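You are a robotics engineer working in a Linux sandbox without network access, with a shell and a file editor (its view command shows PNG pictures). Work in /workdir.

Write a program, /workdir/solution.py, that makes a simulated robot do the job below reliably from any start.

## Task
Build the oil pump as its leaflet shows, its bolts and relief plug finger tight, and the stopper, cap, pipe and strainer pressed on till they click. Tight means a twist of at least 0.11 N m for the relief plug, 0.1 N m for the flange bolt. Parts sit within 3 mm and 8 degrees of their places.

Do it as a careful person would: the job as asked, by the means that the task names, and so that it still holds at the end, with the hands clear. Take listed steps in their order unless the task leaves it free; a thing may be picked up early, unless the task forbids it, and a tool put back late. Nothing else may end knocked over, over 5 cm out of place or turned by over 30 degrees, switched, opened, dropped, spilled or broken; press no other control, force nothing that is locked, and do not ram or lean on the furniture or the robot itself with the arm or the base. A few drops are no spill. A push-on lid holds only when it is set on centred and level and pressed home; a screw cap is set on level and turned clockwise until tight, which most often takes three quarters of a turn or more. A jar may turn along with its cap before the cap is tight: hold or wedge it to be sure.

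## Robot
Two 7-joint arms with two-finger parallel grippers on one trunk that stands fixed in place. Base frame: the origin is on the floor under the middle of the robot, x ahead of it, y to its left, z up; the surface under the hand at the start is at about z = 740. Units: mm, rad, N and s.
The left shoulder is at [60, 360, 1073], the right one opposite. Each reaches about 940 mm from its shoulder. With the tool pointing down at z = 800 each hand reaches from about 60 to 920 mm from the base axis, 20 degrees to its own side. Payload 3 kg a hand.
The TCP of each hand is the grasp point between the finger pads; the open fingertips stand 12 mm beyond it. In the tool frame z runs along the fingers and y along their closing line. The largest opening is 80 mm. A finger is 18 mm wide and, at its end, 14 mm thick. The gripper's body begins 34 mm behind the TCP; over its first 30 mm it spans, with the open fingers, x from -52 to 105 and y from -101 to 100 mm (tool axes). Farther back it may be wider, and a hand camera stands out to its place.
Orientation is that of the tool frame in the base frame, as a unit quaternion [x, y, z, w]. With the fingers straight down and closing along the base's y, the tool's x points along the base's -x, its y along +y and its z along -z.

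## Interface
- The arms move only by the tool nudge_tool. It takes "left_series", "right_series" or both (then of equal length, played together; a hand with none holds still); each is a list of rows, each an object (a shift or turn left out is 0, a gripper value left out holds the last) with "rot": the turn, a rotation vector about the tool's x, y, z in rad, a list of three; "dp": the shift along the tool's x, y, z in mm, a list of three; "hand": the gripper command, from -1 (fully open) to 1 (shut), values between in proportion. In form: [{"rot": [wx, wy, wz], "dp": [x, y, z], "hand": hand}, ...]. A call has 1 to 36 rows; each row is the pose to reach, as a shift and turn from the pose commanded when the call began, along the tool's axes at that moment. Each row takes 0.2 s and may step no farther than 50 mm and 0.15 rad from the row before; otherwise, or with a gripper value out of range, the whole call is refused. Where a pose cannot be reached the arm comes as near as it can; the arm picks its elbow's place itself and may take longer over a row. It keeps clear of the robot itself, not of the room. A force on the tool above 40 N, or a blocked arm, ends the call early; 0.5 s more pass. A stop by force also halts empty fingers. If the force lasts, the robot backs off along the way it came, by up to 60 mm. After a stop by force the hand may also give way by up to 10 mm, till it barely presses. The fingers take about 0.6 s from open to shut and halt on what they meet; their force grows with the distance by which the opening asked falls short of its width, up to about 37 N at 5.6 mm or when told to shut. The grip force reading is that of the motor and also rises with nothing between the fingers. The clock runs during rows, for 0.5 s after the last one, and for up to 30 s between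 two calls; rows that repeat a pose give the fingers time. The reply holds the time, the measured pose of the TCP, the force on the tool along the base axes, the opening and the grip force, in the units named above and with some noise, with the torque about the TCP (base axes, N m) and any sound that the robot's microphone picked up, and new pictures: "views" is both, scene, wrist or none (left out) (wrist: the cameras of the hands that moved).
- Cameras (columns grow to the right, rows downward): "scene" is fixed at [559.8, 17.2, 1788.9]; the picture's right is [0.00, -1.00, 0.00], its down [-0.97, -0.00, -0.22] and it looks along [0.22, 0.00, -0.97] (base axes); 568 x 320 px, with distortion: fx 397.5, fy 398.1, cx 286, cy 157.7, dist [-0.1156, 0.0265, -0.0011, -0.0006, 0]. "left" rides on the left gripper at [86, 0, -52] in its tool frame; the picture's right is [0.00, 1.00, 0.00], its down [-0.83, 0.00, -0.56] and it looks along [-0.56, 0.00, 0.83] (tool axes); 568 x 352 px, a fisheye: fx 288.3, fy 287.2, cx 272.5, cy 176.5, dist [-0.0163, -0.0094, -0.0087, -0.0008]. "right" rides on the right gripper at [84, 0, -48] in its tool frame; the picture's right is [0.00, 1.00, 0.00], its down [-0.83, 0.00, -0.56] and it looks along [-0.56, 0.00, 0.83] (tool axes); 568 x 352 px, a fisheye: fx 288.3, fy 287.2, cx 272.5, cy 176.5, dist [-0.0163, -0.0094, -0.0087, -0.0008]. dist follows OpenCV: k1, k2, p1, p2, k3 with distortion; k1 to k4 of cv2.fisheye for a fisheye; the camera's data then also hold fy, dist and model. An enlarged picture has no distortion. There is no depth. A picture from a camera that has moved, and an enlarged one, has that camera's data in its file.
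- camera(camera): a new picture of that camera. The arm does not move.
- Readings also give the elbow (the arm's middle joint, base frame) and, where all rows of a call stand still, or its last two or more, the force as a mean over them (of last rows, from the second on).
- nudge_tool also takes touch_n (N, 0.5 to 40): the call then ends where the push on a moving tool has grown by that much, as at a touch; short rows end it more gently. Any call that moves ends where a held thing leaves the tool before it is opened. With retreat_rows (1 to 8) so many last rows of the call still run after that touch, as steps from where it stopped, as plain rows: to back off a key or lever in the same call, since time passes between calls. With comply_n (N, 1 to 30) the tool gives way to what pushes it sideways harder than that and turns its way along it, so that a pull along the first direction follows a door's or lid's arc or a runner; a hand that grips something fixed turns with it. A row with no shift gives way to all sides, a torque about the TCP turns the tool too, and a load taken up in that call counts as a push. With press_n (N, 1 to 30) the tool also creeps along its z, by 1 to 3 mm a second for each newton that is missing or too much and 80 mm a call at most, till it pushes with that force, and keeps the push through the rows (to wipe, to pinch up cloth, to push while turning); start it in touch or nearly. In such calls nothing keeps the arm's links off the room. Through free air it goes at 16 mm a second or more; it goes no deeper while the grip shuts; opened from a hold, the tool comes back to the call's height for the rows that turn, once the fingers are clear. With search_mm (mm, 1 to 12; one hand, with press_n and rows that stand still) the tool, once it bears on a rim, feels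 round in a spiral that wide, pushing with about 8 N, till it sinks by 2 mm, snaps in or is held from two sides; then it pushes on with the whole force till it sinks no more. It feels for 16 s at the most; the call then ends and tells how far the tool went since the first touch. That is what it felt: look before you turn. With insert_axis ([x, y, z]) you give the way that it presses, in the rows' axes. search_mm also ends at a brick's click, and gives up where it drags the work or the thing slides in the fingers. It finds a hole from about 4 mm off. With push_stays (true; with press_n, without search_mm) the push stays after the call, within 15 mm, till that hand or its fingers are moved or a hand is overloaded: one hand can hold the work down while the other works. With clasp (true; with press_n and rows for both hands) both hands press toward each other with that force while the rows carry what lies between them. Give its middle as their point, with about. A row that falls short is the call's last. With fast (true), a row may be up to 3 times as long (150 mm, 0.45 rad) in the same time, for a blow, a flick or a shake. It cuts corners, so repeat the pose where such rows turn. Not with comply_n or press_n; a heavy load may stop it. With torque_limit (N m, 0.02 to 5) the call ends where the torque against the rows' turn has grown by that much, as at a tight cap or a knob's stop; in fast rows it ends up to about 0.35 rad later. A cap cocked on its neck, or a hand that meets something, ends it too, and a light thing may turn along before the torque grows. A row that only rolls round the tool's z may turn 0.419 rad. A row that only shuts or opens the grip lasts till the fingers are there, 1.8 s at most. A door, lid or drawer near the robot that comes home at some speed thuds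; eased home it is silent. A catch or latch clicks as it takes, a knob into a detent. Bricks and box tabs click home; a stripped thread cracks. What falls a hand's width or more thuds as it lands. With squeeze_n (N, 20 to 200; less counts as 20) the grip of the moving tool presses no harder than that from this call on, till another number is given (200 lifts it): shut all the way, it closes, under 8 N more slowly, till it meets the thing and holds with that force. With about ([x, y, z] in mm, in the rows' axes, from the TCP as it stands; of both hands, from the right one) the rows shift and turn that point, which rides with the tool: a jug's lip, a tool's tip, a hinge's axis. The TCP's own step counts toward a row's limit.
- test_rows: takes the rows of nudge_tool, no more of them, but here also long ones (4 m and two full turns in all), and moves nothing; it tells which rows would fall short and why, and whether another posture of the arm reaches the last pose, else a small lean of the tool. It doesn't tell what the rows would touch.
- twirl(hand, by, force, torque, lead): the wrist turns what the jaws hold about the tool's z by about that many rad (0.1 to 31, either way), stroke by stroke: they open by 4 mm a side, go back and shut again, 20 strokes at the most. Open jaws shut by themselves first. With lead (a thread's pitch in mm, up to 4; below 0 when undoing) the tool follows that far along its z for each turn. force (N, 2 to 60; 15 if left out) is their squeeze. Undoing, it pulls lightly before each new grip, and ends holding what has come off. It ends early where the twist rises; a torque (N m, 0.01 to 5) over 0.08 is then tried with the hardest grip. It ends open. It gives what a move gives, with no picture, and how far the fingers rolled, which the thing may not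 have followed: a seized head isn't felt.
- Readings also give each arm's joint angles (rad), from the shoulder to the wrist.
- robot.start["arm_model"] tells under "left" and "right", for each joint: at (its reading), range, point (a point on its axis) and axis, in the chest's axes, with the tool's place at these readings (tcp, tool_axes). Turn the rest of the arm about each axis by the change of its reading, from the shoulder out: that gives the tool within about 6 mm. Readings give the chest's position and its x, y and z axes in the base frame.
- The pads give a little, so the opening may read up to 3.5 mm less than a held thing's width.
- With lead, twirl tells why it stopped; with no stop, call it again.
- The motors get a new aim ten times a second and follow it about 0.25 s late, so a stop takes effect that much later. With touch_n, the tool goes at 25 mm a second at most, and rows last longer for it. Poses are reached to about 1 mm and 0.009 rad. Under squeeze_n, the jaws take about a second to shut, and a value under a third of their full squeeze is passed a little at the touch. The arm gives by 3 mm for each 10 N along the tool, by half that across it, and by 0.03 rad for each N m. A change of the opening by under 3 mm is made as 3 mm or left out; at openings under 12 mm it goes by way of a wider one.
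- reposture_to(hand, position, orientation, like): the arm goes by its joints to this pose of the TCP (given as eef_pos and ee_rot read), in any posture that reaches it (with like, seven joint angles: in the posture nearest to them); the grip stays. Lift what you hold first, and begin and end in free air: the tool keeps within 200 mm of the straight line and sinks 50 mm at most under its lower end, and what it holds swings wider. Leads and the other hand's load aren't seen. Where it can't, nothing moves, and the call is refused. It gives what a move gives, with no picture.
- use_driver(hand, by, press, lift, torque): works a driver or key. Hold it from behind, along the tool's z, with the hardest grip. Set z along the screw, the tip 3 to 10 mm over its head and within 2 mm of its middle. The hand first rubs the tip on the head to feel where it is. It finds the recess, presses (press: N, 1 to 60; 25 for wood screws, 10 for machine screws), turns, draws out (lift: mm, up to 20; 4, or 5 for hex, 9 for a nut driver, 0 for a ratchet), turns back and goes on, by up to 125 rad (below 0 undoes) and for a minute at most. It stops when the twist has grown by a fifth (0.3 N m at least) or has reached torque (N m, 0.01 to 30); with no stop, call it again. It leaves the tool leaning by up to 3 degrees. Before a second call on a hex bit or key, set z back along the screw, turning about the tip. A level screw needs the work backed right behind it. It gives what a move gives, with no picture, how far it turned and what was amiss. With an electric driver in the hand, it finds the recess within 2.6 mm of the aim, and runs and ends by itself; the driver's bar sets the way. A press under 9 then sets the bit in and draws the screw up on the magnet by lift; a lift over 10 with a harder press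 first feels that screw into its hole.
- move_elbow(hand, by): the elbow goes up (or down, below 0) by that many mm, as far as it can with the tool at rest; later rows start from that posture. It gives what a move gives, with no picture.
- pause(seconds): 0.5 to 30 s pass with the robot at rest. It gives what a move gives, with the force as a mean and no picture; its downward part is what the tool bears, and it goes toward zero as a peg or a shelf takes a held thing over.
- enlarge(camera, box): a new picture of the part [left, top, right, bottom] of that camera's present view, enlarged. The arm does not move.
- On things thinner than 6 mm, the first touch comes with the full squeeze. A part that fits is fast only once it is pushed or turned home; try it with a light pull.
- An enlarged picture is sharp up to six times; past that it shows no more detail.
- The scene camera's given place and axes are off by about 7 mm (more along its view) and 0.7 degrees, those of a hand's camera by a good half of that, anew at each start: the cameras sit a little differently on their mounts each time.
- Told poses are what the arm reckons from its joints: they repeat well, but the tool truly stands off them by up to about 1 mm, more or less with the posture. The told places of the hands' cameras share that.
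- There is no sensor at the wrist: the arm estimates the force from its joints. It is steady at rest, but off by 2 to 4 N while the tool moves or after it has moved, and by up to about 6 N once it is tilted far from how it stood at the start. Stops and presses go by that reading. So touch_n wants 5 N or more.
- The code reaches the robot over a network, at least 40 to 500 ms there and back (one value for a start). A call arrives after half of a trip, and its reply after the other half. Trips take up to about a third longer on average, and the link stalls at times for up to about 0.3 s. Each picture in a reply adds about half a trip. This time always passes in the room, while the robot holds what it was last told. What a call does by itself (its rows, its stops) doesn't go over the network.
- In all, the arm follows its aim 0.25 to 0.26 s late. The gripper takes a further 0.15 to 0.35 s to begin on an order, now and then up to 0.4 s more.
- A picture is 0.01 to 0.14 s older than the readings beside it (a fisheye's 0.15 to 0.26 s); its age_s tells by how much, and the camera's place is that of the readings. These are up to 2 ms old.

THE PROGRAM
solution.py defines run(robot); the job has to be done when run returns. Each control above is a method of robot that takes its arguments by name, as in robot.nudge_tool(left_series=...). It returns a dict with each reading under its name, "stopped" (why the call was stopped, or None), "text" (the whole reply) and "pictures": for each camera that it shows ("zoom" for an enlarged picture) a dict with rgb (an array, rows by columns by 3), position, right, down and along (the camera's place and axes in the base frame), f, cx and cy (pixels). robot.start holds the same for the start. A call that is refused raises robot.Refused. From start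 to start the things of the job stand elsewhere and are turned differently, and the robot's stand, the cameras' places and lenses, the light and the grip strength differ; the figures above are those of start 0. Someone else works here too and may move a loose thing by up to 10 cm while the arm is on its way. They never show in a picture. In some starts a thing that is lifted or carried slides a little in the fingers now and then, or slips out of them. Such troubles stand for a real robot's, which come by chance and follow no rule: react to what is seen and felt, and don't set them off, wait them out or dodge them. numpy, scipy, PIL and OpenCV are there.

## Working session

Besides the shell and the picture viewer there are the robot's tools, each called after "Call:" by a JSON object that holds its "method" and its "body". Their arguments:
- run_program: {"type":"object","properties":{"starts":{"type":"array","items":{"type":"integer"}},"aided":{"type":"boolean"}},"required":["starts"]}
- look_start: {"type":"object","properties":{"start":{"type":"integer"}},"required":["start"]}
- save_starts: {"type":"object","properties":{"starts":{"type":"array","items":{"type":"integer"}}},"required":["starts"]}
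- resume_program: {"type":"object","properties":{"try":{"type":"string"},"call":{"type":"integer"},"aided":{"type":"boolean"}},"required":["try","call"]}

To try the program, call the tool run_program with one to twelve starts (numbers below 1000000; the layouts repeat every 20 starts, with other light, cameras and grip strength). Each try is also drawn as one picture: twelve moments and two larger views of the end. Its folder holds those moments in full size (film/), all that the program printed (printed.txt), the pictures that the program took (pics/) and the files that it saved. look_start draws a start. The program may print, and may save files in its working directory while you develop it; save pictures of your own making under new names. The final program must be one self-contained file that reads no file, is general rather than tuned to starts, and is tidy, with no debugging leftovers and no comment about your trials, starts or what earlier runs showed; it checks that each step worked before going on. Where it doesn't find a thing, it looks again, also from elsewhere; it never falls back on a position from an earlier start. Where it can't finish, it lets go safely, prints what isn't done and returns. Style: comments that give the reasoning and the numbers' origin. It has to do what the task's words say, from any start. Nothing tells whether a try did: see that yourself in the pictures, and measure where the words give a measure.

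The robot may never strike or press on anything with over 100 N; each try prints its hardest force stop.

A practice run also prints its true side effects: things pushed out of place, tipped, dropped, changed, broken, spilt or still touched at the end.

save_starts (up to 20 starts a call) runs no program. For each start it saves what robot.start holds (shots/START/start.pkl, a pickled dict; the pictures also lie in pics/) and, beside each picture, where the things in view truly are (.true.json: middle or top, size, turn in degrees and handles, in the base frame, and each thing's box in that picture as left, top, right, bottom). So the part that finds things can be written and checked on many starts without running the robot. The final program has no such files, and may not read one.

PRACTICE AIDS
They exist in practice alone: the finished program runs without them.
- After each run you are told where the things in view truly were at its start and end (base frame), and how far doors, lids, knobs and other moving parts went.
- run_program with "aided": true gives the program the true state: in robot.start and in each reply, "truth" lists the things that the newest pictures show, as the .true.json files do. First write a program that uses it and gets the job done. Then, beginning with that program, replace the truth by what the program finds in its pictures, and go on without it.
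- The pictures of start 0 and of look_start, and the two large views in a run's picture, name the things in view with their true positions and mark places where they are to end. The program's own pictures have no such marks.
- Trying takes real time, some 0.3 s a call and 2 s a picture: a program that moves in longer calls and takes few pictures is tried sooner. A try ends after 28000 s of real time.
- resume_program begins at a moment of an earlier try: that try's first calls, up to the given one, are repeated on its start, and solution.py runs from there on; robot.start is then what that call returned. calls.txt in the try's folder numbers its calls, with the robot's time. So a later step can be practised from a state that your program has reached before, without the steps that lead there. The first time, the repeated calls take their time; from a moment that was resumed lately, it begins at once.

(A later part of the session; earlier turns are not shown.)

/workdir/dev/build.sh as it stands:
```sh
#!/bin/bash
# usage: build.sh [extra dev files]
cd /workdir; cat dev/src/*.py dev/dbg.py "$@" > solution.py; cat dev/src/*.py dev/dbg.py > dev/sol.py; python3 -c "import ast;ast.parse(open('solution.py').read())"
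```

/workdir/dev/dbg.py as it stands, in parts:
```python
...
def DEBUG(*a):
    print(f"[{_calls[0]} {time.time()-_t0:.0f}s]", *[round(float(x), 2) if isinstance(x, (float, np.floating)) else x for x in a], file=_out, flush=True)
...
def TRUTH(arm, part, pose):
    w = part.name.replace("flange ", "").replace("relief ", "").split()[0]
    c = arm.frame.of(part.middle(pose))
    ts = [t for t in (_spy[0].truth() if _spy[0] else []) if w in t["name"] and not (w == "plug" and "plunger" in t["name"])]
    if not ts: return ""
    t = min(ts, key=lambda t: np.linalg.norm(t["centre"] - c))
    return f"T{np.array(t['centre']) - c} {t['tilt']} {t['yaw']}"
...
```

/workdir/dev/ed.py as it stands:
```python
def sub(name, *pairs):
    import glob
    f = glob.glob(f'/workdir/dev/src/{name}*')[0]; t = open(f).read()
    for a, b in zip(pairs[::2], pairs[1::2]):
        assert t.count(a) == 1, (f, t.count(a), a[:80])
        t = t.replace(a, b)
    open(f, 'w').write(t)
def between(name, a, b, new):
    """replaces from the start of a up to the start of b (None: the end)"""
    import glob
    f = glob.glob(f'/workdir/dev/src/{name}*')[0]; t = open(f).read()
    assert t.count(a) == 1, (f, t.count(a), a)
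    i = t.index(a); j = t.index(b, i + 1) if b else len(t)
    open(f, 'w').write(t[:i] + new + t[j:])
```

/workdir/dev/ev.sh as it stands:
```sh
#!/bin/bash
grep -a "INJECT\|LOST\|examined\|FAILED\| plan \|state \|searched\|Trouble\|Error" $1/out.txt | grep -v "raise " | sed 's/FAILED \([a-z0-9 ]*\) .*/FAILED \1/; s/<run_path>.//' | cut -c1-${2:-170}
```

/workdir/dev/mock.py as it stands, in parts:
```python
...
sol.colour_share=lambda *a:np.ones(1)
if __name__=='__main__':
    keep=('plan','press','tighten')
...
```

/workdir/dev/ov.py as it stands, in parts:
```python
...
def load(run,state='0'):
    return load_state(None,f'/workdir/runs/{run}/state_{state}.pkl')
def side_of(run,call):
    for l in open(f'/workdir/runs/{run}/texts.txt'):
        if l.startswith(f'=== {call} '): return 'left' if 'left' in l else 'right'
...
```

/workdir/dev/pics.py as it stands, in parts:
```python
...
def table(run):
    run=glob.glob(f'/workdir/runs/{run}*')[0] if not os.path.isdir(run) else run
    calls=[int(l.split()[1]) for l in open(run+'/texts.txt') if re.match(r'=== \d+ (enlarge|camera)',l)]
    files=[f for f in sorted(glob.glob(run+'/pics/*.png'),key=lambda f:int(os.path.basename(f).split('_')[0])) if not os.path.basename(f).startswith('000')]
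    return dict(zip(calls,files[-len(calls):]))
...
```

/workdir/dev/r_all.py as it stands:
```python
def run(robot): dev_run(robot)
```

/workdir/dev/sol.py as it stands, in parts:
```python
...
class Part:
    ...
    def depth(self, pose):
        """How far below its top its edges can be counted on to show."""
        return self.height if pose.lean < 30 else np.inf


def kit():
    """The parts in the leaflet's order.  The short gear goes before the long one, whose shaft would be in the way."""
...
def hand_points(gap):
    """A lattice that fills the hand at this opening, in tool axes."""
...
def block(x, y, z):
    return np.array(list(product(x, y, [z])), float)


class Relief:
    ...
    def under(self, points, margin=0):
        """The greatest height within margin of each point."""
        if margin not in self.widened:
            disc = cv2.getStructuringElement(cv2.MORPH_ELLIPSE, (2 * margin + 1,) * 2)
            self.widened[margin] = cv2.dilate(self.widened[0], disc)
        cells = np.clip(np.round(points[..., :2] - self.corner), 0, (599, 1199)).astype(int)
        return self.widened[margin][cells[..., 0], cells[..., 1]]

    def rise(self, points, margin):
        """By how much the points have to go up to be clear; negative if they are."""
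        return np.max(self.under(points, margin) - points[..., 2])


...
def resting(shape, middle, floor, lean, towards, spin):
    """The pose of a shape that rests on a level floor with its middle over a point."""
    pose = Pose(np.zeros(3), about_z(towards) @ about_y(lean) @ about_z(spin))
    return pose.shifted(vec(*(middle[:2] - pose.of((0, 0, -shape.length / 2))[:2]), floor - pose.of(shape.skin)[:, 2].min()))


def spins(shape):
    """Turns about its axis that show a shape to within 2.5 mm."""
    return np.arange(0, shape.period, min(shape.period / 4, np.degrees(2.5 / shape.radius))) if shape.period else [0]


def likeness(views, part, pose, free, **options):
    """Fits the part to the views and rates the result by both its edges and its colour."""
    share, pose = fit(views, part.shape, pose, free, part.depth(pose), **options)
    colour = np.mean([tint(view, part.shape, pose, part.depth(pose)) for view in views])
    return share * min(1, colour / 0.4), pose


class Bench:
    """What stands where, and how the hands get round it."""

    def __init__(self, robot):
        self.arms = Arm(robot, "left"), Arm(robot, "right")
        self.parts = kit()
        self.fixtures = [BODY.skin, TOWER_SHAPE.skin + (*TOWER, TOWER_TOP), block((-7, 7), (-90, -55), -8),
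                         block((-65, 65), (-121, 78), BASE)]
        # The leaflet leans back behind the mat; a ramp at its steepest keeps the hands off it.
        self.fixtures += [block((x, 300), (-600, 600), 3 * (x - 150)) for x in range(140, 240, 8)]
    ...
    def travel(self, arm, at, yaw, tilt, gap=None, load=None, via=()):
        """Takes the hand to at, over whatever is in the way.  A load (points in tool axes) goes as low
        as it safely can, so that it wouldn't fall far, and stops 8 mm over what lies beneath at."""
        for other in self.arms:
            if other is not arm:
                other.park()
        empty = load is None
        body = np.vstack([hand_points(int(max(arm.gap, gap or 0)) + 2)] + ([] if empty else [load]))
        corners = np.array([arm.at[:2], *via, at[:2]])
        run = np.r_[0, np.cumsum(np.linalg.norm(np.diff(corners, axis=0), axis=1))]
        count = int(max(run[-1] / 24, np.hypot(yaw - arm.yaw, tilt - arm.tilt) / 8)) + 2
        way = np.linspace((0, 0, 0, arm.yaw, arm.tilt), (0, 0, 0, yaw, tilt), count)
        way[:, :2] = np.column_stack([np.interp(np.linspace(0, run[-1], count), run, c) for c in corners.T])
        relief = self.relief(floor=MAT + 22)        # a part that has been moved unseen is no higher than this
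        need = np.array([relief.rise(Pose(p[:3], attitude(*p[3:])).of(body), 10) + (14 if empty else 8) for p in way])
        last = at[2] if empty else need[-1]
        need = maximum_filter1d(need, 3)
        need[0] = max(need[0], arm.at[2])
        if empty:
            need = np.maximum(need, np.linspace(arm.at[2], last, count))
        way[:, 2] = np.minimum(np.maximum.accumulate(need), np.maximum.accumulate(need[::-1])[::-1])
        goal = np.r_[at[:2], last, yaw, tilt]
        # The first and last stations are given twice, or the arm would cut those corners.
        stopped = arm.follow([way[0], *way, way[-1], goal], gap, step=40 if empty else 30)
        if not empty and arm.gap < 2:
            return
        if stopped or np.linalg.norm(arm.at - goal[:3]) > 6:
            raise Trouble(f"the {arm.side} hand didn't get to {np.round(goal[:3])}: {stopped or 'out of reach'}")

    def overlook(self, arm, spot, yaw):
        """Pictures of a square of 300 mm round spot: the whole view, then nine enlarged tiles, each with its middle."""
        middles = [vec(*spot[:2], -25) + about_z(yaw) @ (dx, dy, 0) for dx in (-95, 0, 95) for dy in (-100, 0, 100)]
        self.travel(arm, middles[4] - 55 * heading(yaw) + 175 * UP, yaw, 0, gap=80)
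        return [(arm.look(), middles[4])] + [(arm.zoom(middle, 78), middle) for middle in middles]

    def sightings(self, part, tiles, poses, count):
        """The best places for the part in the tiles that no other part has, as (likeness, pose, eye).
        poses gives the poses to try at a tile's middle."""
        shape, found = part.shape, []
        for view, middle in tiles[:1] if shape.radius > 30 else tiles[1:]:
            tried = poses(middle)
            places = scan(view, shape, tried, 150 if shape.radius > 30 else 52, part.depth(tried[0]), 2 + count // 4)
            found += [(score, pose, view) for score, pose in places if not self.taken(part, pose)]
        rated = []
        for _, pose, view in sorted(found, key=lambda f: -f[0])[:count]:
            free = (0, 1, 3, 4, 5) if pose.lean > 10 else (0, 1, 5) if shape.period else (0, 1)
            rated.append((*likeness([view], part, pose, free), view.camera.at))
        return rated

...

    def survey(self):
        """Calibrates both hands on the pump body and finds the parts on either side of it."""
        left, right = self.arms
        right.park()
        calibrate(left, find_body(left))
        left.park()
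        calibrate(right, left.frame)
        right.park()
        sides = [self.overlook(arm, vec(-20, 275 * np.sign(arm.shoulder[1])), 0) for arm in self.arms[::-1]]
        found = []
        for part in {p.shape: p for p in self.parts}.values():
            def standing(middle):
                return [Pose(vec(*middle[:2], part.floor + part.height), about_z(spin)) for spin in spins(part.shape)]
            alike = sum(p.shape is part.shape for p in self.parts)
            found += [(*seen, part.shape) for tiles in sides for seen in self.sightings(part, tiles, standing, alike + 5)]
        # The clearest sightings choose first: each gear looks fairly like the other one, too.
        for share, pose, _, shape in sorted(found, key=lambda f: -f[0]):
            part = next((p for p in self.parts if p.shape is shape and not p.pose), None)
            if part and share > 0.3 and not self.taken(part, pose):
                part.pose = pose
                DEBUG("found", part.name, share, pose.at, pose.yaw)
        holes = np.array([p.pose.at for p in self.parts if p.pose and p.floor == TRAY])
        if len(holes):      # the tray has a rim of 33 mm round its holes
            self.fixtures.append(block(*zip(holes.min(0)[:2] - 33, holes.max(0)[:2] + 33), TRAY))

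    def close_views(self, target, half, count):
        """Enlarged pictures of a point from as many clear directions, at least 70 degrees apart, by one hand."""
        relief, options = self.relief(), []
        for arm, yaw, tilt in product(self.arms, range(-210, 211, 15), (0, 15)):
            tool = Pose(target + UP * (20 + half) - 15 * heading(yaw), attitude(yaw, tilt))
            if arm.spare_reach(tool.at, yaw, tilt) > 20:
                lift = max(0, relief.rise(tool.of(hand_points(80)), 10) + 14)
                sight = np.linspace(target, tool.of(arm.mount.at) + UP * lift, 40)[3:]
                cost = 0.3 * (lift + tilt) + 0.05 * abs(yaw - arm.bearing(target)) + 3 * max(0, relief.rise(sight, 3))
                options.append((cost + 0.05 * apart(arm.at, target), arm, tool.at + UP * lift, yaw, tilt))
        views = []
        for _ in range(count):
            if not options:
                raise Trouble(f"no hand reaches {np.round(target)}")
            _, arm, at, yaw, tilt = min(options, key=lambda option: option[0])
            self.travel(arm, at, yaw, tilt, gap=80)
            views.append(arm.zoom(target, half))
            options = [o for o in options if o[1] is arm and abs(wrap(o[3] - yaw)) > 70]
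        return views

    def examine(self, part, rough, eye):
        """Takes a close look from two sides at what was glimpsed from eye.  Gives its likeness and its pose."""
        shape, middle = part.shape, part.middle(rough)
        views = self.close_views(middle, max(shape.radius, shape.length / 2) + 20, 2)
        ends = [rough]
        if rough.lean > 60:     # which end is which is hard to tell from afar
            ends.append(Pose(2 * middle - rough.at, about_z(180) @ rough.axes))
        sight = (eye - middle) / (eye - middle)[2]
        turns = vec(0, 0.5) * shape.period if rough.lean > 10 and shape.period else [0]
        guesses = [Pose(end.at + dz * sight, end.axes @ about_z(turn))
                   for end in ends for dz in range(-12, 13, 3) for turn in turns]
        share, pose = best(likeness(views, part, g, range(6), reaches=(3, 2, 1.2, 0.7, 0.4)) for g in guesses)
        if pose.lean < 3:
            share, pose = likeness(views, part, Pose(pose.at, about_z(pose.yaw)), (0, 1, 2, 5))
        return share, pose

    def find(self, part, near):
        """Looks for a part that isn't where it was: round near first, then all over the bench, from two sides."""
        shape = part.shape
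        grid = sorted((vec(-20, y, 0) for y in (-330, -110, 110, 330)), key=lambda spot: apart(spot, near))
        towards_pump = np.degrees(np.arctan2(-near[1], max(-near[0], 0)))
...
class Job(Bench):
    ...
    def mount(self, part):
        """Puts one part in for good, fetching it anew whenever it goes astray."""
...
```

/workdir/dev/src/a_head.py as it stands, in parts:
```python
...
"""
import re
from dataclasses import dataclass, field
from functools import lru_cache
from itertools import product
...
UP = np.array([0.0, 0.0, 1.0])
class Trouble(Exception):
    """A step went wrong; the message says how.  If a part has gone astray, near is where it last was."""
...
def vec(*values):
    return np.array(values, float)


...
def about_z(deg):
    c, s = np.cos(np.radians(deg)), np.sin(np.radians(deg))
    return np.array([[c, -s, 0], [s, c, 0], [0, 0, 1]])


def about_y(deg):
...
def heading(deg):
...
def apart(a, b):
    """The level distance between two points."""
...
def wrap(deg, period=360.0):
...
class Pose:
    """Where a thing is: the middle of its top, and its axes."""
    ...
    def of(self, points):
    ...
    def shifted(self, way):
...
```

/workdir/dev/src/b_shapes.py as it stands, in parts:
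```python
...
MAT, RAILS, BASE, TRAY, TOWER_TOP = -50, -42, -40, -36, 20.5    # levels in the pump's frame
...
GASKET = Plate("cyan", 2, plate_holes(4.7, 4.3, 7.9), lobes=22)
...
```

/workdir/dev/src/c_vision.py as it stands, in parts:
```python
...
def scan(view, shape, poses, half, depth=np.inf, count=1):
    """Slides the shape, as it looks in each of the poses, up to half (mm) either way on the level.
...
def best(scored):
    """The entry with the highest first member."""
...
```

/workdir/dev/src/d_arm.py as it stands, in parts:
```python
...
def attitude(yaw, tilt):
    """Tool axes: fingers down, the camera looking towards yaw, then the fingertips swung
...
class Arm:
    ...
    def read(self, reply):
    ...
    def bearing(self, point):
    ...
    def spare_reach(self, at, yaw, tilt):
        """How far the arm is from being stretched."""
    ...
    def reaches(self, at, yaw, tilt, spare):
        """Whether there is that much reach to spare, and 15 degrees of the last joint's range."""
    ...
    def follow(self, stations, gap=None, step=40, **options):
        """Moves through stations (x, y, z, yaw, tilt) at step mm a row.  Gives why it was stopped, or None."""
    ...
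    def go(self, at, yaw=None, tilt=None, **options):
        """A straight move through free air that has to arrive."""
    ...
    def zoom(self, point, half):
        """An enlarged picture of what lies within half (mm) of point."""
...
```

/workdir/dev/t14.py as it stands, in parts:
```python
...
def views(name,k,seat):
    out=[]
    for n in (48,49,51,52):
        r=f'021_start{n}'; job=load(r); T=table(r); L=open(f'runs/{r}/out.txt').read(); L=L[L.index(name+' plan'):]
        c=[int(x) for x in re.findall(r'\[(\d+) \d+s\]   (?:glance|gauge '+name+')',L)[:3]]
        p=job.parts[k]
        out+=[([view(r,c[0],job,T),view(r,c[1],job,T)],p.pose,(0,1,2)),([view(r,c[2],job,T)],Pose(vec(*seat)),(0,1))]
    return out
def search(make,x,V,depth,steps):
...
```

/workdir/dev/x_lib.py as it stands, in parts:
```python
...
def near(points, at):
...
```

```bash
cd /workdir && python3 - <<'E'
import sys; sys.path.insert(0,'/workdir/dev')
from ed import *
sub('g_', '''class Bench:
    """What stands where''', '''def landed(part, pose, eye, relief):
    """One picture gives no depth: slides a glimpsed part along the line of sight to where it would rest."""
    middle, skin = part.middle(pose), pose.of(part.shape.skin)
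    shifts = np.arange(110 - middle[2], MAT - middle[2], -2)[:, None] * (eye - middle) / (eye - middle)[2]
    ground = np.argmax(np.r_[relief.under(middle + shifts) > (middle + shifts)[:, 2], True])
    for shift in shifts[:ground][::-1]:
        if np.mean(relief.under(skin + shift) > skin[:, 2] + shift[2] + 1) < 0.1:
            return pose.shifted(shift)
    return pose


def stands_out(part, pose, relief):
    """Whether a fair share of the part is above all that is known to be there, unlike a hole or another part."""
    skin = pose.of(part.shape.skin)
    return np.percentile(skin[:, 2] - relief.under(skin), 75) > min(4, part.shape.length / 4)


class Bench:
    """What stands where''')
sub('g_', '''        relief = self.relief(floor=MAT + 22) ''', '''        for station in way[1:-1]:       # while it turns, the hand may have to draw back to stay within reach
            low = vec(*station[:2], min(arm.at[2], at[2]))
            station[:3] -= heading(arm.bearing(low)) * max(0, 12 - arm.spare_reach(low, *station[3:]))
        relief = self.relief(floor=MAT + 22) ''')
between('g_', '        # The first and last stations are given twice', '    def overlook', '''        if gap is not None and abs(gap - arm.gap) > 6 and way[0, 2] > arm.at[2] + 3:
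            arm.go(way[0, :3])          # up before the fingers move
        # The first and last stations are given twice, or the arm would cut those corners.
        stopped = arm.follow([way[0], *way, way[-1], goal], gap, step=40 if empty else 30)
        if not stopped and 3 < np.linalg.norm(arm.at - goal[:3]) < 20:
            stopped = arm.follow([goal])
        if stopped or np.linalg.norm(arm.at - goal[:3]) > 6:
            raise Trouble(f"the {arm.side} hand didn't get to {np.round(goal[:3])}: {stopped or 'out of reach'}")

''')
between('g_', '    def sightings', '    def survey', '''    def sightings(self, part, tiles, poses, count, relief=None):
        """The best places for the part in the tiles that no other part has, as (likeness, pose, eye).  poses
        gives the poses to try at a tile's middle; with a relief, their level is only a first guess."""
        shape, found = part.shape, []
        for view, middle in tiles[:1] if part.flat else tiles[1:]:
            tried = poses(middle)
            places = scan(view, shape, tried, 150 if part.flat else 52, part.depth(tried[0]), 2 + count // 4)
            found += [(score, pose, view) for score, pose in places if not self.taken(part, pose)]
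        rated = []
        for _, pose, view in sorted(found, key=lambda f: -f[0])[:count]:
            eye, free = view.camera.at, (0, 1, 3, 4, 5) if pose.lean > 10 else (0, 1, 5) if shape.period else (0, 1)
            if relief and part.flat:    # a plate is big enough for its size to tell its level and slant
                rated.append((*likeness([view], part, pose, range(6), reaches=(8, 6, 4, 3, 2, 1.2)), eye))
            else:
                rated.append((*likeness([view], part, landed(part, pose, eye, relief) if relief else pose, free), eye))
        return rated

    def taken(self, part, pose):
        """Whether another part is known to stand at this place in the kit."""
        return any(apart(part.middle(pose), p.middle(p.pose)) < min(p.shape.radius, 45) + 3
                   for p in self.parts if p.pose and p is not part and not p.entered)

''')
sub('g_', '''                part.pose = pose
                DEBUG("found", part.name, share, pose.at, pose.yaw)
''', '''                part.home = part.pose = pose
                DEBUG("found", part.name, share, pose.at, pose.yaw)
                if shape is GASKET:     # it lies on two rails
                    self.fixtures += [pose.of(block((-34, 34), (y - 3, y + 3), -2)) for y in (-38, 38)]
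''')
between('g_', '    def close_views', None, '''    def close_views(self, target, half, count):
        """Enlarged pictures of a point from as many clear directions, at least 50 degrees apart, by one hand.
        For a point far out, the hand stands back and tilts."""
        relief, options = self.relief(), []
        for arm, yaw, tilt, back in product(self.arms, range(-210, 211, 15), (0, 15, 30), (15, 65)):
            tool = Pose(target + UP * (20 + half + max(0, tilt - 15)) - back * heading(yaw), attitude(yaw, tilt))
            if arm.reaches(tool.at, yaw, tilt, 20):
                lift = max(0, relief.rise(tool.of(hand_points(80)), 10) + 14)
                sight = np.linspace(target, tool.of(arm.mount.at) + UP * lift, 40)[3:]
                cost = 0.3 * (lift + tilt + back) + 3 * max(0, relief.rise(sight, 3))
                cost += 0.05 * (abs(yaw - arm.bearing(target)) + apart(arm.at, target))
                options.append((cost, arm, tool.at + UP * lift, yaw, tilt))
        views = []
        for _ in range(count):
            if not options:
                raise Trouble(f"no hand gets a view of {np.round(target)}")
            _, arm, at, yaw, tilt = min(options, key=lambda option: option[0])
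            self.travel(arm, at, yaw, tilt, gap=80)
            views.append(arm.zoom(target, half))
            options = [(o[0] + 10 * (abs(wrap(o[3] - yaw)) < 70), *o[1:]) for o in options
                       if o[1] is arm and abs(wrap(o[3] - yaw)) > 50]
        return views

    def examine(self, part, rough, eye):
        """Takes a close look from two sides at what was glimpsed from eye.  Gives its likeness and its pose."""
        shape, middle = part.shape, part.middle(rough)
        sight = (eye - middle) / (eye - middle)[2]
        views = self.close_views(middle - 4 * sight, max(shape.radius, shape.length / 2) + 22, 2)
        ends = [rough]
        if rough.lean > 60 and not part.flat:       # which end is which is hard to tell from afar
            ends.append(Pose(2 * middle - rough.at, about_z(180) @ rough.axes))
        turns = vec(0, 0.5) * shape.period if rough.lean > 10 and shape.period and not part.flat else [0]
        # It may stand in a hole, and so lie deeper than it seemed.
        guesses = [Pose(end.at + dz * sight, end.axes @ about_z(turn))
                   for end in ends for dz in range(-21, 13, 3) for turn in turns]
        share, pose = best(likeness(views, part, g, range(6), reaches=(3, 2, 1.2, 0.7, 0.4)) for g in guesses)
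        # Edges tell the lean only roughly; on a flat it is known from the shape.
        lean = min([0, *shape.leans()], key=lambda angle: abs(angle - pose.lean))
        if abs(lean - pose.lean) < (1 if part.flat else 14):
            axes = about_z(pose.leans_to) @ about_y(lean - pose.lean) @ about_z(-pose.leans_to) @ pose.axes
            level = likeness(views, part, Pose(part.middle(pose) + axes[:, 2] * shape.length / 2, axes), (0, 1, 2, 5))
            if level[0] > 0.85 * share:
                return level
        return share, pose

    def glimpses(self, part, tiles):
        """Places in the tiles where the part may have come to rest, upright, lying or leaning, the likeliest first."""
        shape, relief, seen = part.shape, self.relief(), []
        for leans in [[0]] + [shape.leans(), [30, 60]] * bool(shape.leans()):
            def poses(middle):
                top = min(relief.under(middle, 20).max() if not part.flat else 60, 60 if part.flat else 28)
                floors = np.arange(MAT + 6, max(top, MAT) + 8, 14 if shape.radius > 15 else 28)
                turns = [(towards, (shape.period or 0) * 0.75) for towards in range(0, 360, 12)]
                return [resting(shape, middle, floor, lean, *turn) for floor in floors for lean in leans
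                        for turn in (turns if lean else [(0, spin) for spin in spins(shape)])]
            seen += self.sightings(part, tiles, poses, 12, relief)
        return sorted((s for s in seen if s[0] > 0.2), key=lambda s: -s[0])

    def find(self, part, near):
        """Looks for a part that isn't where it was: round near first, then all over the bench, from two sides."""
        part.pose, relief = None, None
        grid = sorted((vec(-20, y, 0) for y in (-330, -110, 110, 330)), key=lambda spot: apart(spot, near))
        towards_pump = np.degrees(np.arctan2(-near[1], max(-near[0], 0)))
        looks = [(near, towards_pump), (near, 0.0)] + [(spot, yaw) for spot in grid for yaw in (0, -80 * np.sign(spot[1]))]
        relief, tried = self.relief(), []
        for spot, yaw in looks:
            arm = min(self.arms, key=lambda a: apart(a.shoulder, spot))
            spot = spot - heading(arm.bearing(spot)) * max(0, apart(arm.shoulder, spot) - 770)
            enough = len(tried) + 4
            for glimpse, rough, eye in self.glimpses(part, self.overlook(arm, spot, yaw)):
                if len(tried) == enough:
                    break
                if any(np.linalg.norm(rough.at - t.at) < 6 and rough.axes[:, 2] @ t.axes[:, 2] > 0.95 for t in tried):
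                    continue
                tried.append(rough)
                with suppress(Trouble):     # a false glimpse may lie out of reach
                    share, pose = self.examine(part, rough, eye)
                    DEBUG("  examined", glimpse, rough.at, rough.lean, share, pose.at, pose.lean, pose.leans_to, stands_out(part, pose, relief), TRUTH(self.arms[0], part, pose))
                    if share > 0.45 and stands_out(part, pose, relief):
                        return pose
        raise Trouble(f"the {part.name} is nowhere to be seen")

''')
sub('a_', 'import re\n', 'import re\nfrom contextlib import suppress\n')
E
cat > dev/t15.py <<'E'
"""offline: candidate ranking after the losses of run 021"""
import sys,re,time,glob; sys.path.insert(0,'/workdir/dev')
from ov import *
def events(r):
    L=open(f'runs/{r}/out.txt').read().split('\n'); state='0'; T=table(r)
    for i,l in enumerate(L):
        m=re.match(r'\[(\d+) \d+s\] state (\d+)',l)
        if m: state=m.group(2)
        if 'FAILED' in l: state=None if state is None else state
        m=re.match(r'\[(\d+) \d+s\] LOST the (.*?) (slipped|had to|has been|isn)',l)
        if m:
            c=int(m.group(1)); wide=[x for x in T if x>c and 'zoom' not in T[x]]
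            if not wide or wide[0]>c+22: continue
            ex=[x for x in L[i+1:i+30] if 'examined' in x and int(x[1:].split()[0])<wide[0]+45]
            yield m.group(2),wide[0],state,ex,T
def tiles_of(r,c,job,T):
    v=view(r,c,job,T); t=v.told; arm=job.arms[side_of(r,c)=='right']
    axes=t.axes@arm.mount.axes.T; tcp=t.at-axes@arm.mount.at; yaw=np.degrees(np.arctan2(-axes[0,1],axes[1,1])); spot=tcp+55*heading(yaw)
    mid=[vec(*spot[:2],-25)+about_z(yaw)@(dx,dy,0) for dx in (-95,0,95) for dy in (-100,0,100)]
    return [(v,mid[4])]+[(view(r,c+1+k,job,T),m) for k,m in enumerate(mid)]
if __name__=='__main__':
  for r in sys.argv[1:]:
    for name,c,state,ex,T in events(r):
        job=load(r,state); part=next(p for p in job.parts if p.name==name); part.pose=None
        t=time.time(); G=job.glimpses(part,tiles_of(r,c,job,T))
        truth=None
        for e in ex:
            m=re.search(r'\] [\d.]+ [\d.]+ \[(.*?)\] ([\d.]+) (\S+) T\[(.*?)\] (\d+)',e)
            if m:
                at=np.array(m.group(1).split(),float); lean,to=float(m.group(2)),float(m.group(3)); d=np.array(m.group(4).split(),float)
                tr=at-about_z(to)@about_y(lean)@UP*part.shape.length/2+d
                if truth is None or np.linalg.norm(d)<truth[2]: truth=(tr,int(m.group(5)),np.linalg.norm(d))
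        print(r[-2:],c,f'{name:14}',f'{time.time()-t:.0f}s',truth and (truth[0].round(),truth[1]),'|',' '.join(f'{s:.2f}'+(f'*{np.linalg.norm(part.middle(p)-truth[0]):.0f}/{p.lean:.0f}' if truth and np.linalg.norm(part.middle(p)-truth[0])<22 else f'{part.middle(p).round().astype(int)}'.replace(' ',',').replace(',,',',') if k<2 else '') for k,(s,p,_) in enumerate(G[:6])),flush=True)
E
dev/build.sh dev/r_all.py; (python3 dev/t15.py 021_start53 021_start54 021_start55 021_start49 > /tmp/a.txt 2>&1 &  python3 dev/t15.py 021_start56 021_start58 021_start46 021_start50 > /tmp/b.txt 2>&1; wait); cat /tmp/a.txt /tmp/b.txt | cut -c1-190
```

```text
Still running in the background as job /tmp/bash_jobs.1000/f55ff273c17b (pid 7471).
```

```bash
cat /tmp/a.txt /tmp/b.txt | cut -c1-190
```

```text
53 91 short gear     22s (array([-4., 13.,  0.]), 68) | 0.44[-139,-29,-35] 0.39[-139,-51,-35] 0.25*17/61 0.24
53 162 dowel 1        7s (array([ -4., 294., -32.]), 0) | 0.82*7/0 0.75[-59,294,-29] 0.64*5/24 0.56 0.46 0.42*3/99
53 306 relief plunger 6s (array([-96., -75., -39.]), 0) | 0.83*1/0 0.56*10/70 0.52*10/62 0.34*10/18 0.29*11/0 0.24*16/95
53 991 flange bolt 2  9s (array([-84., -54., -43.]), 79) | 0.65*2/78 0.62*2/78 0.37*12/28 0.34 0.32 0.31*17/0
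53 1058 stopper        9s None | 0.79[35,1,7] 0.53[33,1,8] 0.52 0.50 0.28 0.25
53 1093 collar         8s (array([  1., -18., -13.]), 90) | 0.33[,0,-98,44] 0.33[,0,-31,,6] 0.32 0.31 0.27 0.27
53 1173 sprocket       17s (array([-24.,  42.,  13.]), 22) | 0.70[-55,152,-28] 0.69[,52,152,-30] 0.69 0.68 0.66 0.60*5/26
53 1216 sprocket       19s (array([-29.,  46.,   6.]), 1) | 0.80*1/2 0.71[,55,152,-30] 0.70 0.70 0.69 0.66
53 1261 sprocket       22s (array([-1., 19., 26.]), 13) | 0.71[,55,152,-30] 0.71[,55,152,-30] 0.70 0.70 0.63 0.48
53 1386 pipe           15s None | 0.75[-38,,1,26] 0.35[-19,-1,25] 0.34 0.34 0.27 0.27
53 1429 pipe           15s None | 0.37[,58,149,-18] 0.24[,-3,-45,10] 0.24 0.22 0.22
53 1471 strainer       9s None | 0.51[,-71,-236,-39] 0.48[,-77,-238,-41] 0.44 0.39 0.30 0.30
54 92 short gear     44s (array([-36., 114., -29.]), 90) | 0.47*13/90 0.45[150,190,30] 0.45 0.39*13/90 0.30 0.30
54 149 dowel 1        10s (array([-59., 294., -31.]), 0) | 0.65[,-8,294,-26] 0.60*18/0 0.48 0.43 0.41 0.40
54 182 dowel 2        6s (array([-57., 167., -25.]), 0) | 0.63[-59,295,-26] 0.54*1/0 0.50 0.49 0.42 0.40
54 218 relief plunger 8s (array([-95.,  -7., -38.]), 0) | 0.84*2/0 0.39*7/85 0.36*5/21 0.24
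54 276 relief spring  6s (array([ -4., 242., -30.]), 0) | 0.57*8/0 0.53*1/55 0.38*5/98 0.35 0.26*16/78
54 351 gasket         25s (array([ 0., -1.,  2.]), 0) | 0.77*1/0 0.24[103,-20,59]
54 449 stopper        10s (array([ -1., 138., -40.]), 0) | 0.78*2/0 0.54*4/16 0.48*8/62 0.25*11/44
54 535 sprocket       20s None | 0.64[,30,-129,-28] 0.61[,13,-70,24] 0.59 0.53 0.50 0.47
54 581 cap            8s None | 0.85[,4,18,44] 0.84[,4,18,44] 0.41 0.40 0.39 0.37
54 661 strainer       9s None | 0.61[,-89,-340,-40] 0.55[,-90,-344,-40] 0.55 0.22 0.21
55 181 dowel 2        6s (array([-12.,  49.,   4.]), 90) | 0.86*1/90 0.83*1/90 0.64*19/39 0.46 0.38*21/0 0.38*21/0
55 214 dowel 2        6s (array([  0., -51.,   1.]), 3) | 0.57*17/0 0.49[-124,-41,-46] 0.47 0.44 0.41 0.39
55 243 dowel 2        6s (array([ -0., -52.,   1.]), 3) | 0.69[,23,-171,-29] 0.64[-113,-170,-31] 0.62 0.54 0.50*14/0 0.50
55 361 relief plunger 6s (array([ -80., -109.,  -43.]), 90) | 0.74*1/91 0.52*5/28 0.49 0.49 0.46 0.44
55 399 relief plunger 7s (array([-121.,   17.,  -43.]), 90) | 0.72*2/89 0.38[-47,-2,,7] 0.37*12/19 0.32*11/29 0.27*3/86 0.27*6/0
55 530 cover          50s None | 0.70[,1,-2,63]
55 673 flange bolt 4  8s (array([-75., 144., -32.]), 0) | 0.65*10/5 0.61*7/0 0.49 0.42*13/18 0.31 0.30
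55 731 stopper        7s (array([-40., 276., -27.]), 0) | 0.81*2/0 0.44*7/68 0.40*5/20 0.32*4/22
55 777 collar         7s (array([  -0., -344.,  -45.]), 0) | 0.50[,-4,-64,10] 0.42[,-4,-63,10] 0.41 0.40 0.33 0.28
55 902 cap            7s (array([  58., -306.,  -43.]), 0) | 0.73*1/0 0.61*3/30 0.59*8/126 0.53*5/1 0.46*4/60 0.23
55 947 cap            8s None | 0.48[,-6,-77,34] 0.40[,-2,-79,22] 0.40 0.33 0.32 0.30
55 977 pipe           19s None | 0.47[-74,123,-41] 0.34[,-3,69,-19] 0.28 0.28 0.27 0.24
49 282 relief plug    18s (array([-16., 315., -24.]), 0) | 0.77*4/0 0.69*6/1 0.35*8/26 0.33*7/27 0.31*4/39 0.30
56 115 long gear      37s (array([ 34., 125.,  -4.]), 0) | 0.44[-33,155,-9] 0.44*5/0 0.30*10/33 0.28*10/32 0.22 0.21
56 277 relief plunger 9s (array([-91., -96., -39.]), 0) | 0.78*3/4 0.71*1/0 0.70*3/2 0.46*2/104 0.40 0.40
56 331 relief spring  7s (array([-74.,  91., -44.]), 90) | 0.45*4/106 0.29*10/0 0.26*5/34
56 366 relief spring  7s (array([-126.,  -40.,  -44.]), 90) | 0.53*3/96 0.39*2/51
56 420 relief plug    8s (array([ -4., 344., -32.]), 0) | 0.64*5/0 0.45*3/17 0.34*6/47 0.26*12/68 0.24 0.21*13/37
56 474 gasket         27s (array([ -85., -219.,  -41.]), 0) | 0.69*2/0
56 534 cover          52s None | 0.65[,1,-2,62]
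56 677 flange bolt 1  9s (array([-36.,  79., -37.]), 55) | 0.42*3/54 0.33*3/67 0.31*3/69 0.31*5/67 0.31*14/34 0.26*14/35
56 746 flange bolt 1  8s (array([-127.,  106.,  -43.]), 79) | 0.60*2/77 0.47[-72,191,-16] 0.39 0.34 0.33*14/41 0.32
56 795 flange bolt 1  8s (array([-64.,  71., -40.]), 104) | 0.27*8/89 0.25*13/26 0.24 0.23 0.23*16/19 0.23*12/65
56 907 flange bolt 1  10s (array([-120.,  -43.,  -43.]), 79) | 0.51*2/78 0.36[-19,-96,32] 0.33*21/0 0.29*3/64 0.28*15/28 0.27
56 952 flange bolt 1  11s (array([-53.,  73., -38.]), 110) | 0.28[,-5,-75,35] 0.25[,-3,-81,32] 0.24*3/82 0.23*17/27 0.23*6/60 0.23
56 1050 flange bolt 1  10s (array([-119.,  -41.,  -43.]), 79) | 0.66*2/78 0.48*3/71 0.34*14/30 0.29 0.25*14/49 0.24
56 1108 flange bolt 1  10s (array([  7., 121., -41.]), 90) | 0.43[-66,83,-38] 0.38[-54,195,-10] 0.37 0.26 0.26 0.26
56 1108 stopper        14s (array([ 10., 129., -41.]), 90) | 0.78*1/89 0.45*3/36 0.27*17/45 0.25*1/0 0.23*13/54
56 1140 stopper        14s (array([-126.,  -41.,  -41.]), 90) | 0.76*1/90 0.43*4/31 0.25*2/0 0.22*6/11
56 1503 collar         10s (array([ 1., 16., 36.]), 4) | 0.54[-60,80,-33] 0.53*21/37 0.45*16/41 0.44*21/39 0.41 0.40
56 1585 sprocket       17s (array([ 0., 20., 47.]), 7) | 0.72[-57,152,-30] 0.72[,53,152,-30] 0.39*6/0 0.37*9/0 0.37 0.35
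56 1672 cap            7s (array([-154.,  -97.,  -40.]), 90) | 0.57*0/89 0.43[,,8,-102,,40] 0.38 0.38 0.36 0.35*9/110
56 1708 pipe           15s None | 0.73[,55,344,-10] 0.35[,69,253,-8] 0.31 0.22 0.21 0.21
56 1751 pipe           10s None | 0.39[,31,146,-15] 0.28[-155,-16,-44] 0.27 0.24 0.23 0.23
56 1798 pipe           10s None | 0.36[,31,144,-15] 0.24[,55,66,-14] 0.24 0.24 0.23 0.22
56 1846 pipe           10s None | 0.37[,32,146,-15] 0.32[-57,,0,24] 0.31 0.27 0.24 0.23
56 1887 pipe           10s None | 0.40[,31,146,-15] 0.30[-43,,0,28] 0.28 0.28 0.27 0.27
56 1929 pipe           12s None | 0.34[-155,-17,-44] 0.25[-166,,24,-24] 0.25 0.23 0.22 0.22
56 1977 pipe           20s None | 0.39[,32,145,-15] 0.36[-122,-15,-40] 0.26 0.25 0.23 0.22
56 2006 strainer       19s None | 0.58[,-58,-134,-39] 0.58[,-59,-138,-40] 0.42 0.23 0.22 0.20
58 91 short gear     25s (array([ 28., 113., -24.]), 0) | 0.52*3/0 0.51[,5,-19,20] 0.46 0.44 0.44 0.42
58 162 dowel 1        6s (array([-56., 168., -26.]), 0) | 0.86[-58,295,-27] 0.81*1/0 0.63 0.49*6/95 0.44*2/85 0.42
58 242 dowel 2        6s (array([-20., 138., -40.]), 0) | 0.86*1/0 0.69*6/29 0.62 0.47*8/82 0.38 0.36
58 384 gasket         22s (array([ -67., -174.,  -41.]), 2) | 0.87*1/2
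58 433 gasket         19s (array([ -65., -173.,  -42.]), 6) | 0.88*1/6
58 466 cover          33s (array([-45., 169., -13.]), 0) | 0.51[,99,-126,-23] 0.46[,0,-1,1]
58 493 flange bolt 3  8s (array([-45., 169., -18.]), 0) | 0.66*7/0 0.65*10/5 0.48 0.30 0.28 0.27
58 542 stopper        8s (array([  8., 114., -41.]), 0) | 0.79*2/0 0.42*7/63 0.38*4/24 0.26*13/59
58 583 stopper        9s (array([39., -0.,  2.]), 2) | 0.62*9/0 0.61*9/0 0.60*9/0 0.60*7/10 0.53*5/69 0.49*7/21
58 624 stopper        9s (array([39., -1.,  2.]), 7) | 0.67*7/3 0.57*8/88 0.56*9/0 0.56*7/15 0.54*9/0 0.54*9/0
58 680 stopper        9s (array([39., -0.,  2.]), 3) | 0.67*8/10 0.60*9/0 0.59*9/0 0.58*9/0 0.56*7/8 0.54*10/41
58 721 stopper        9s (array([38., -1.,  2.]), 7) | 0.81*7/6 0.56*9/0 0.53*5/69 0.51*9/0 0.51*7/7 0.51*9/0
58 764 stopper        9s (array([39., -0.,  2.]), 3) | 0.65*9/0 0.65*7/12 0.61*9/0 0.60*9/0 0.50*8/91 0.48*7/17
58 807 stopper        9s (array([  54., -269.,  -50.]), 0) | 0.80[36,-1,7] 0.47[33,1,9] 0.40 0.37 0.35 0.35
58 828 collar         8s (array([  54., -269.,  -45.]), 0) | 0.79*2/0 0.76*2/0 0.74*1/1 0.43*8/103 0.43*8/103 0.32*1/29
58 863 collar         7s (array([ 1., 18.,  5.]), 0) | 0.51[,-95,-105,-40] 0.34[,-96,-102,-39] 0.34 0.33 0.32 0.32
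58 902 sprocket       13s (array([ 2., 18., 15.]), 0) | 0.69[,11,151,-30] 0.59[-106,151,-30] 0.50*12/90 0.48 0.35*15/88 0.33
58 1073 pipe           10s None | 0.77[-40,,1,26] 0.38[114,-72,-23] 0.37 0.28 0.25 0.25
58 1117 pipe           10s None | 0.40[,38,149,-21] 0.38[-25,,0,26] 0.37 0.36 0.28 0.27
58 1158 pipe           10s None | 0.37[114,-72,-23] 0.34[122,-60,-23] 0.29 0.28 0.25 0.22
58 1191 strainer       8s None | 0.75[,-87,-321,-40] 0.65[,-85,-316,-39] 0.61
```

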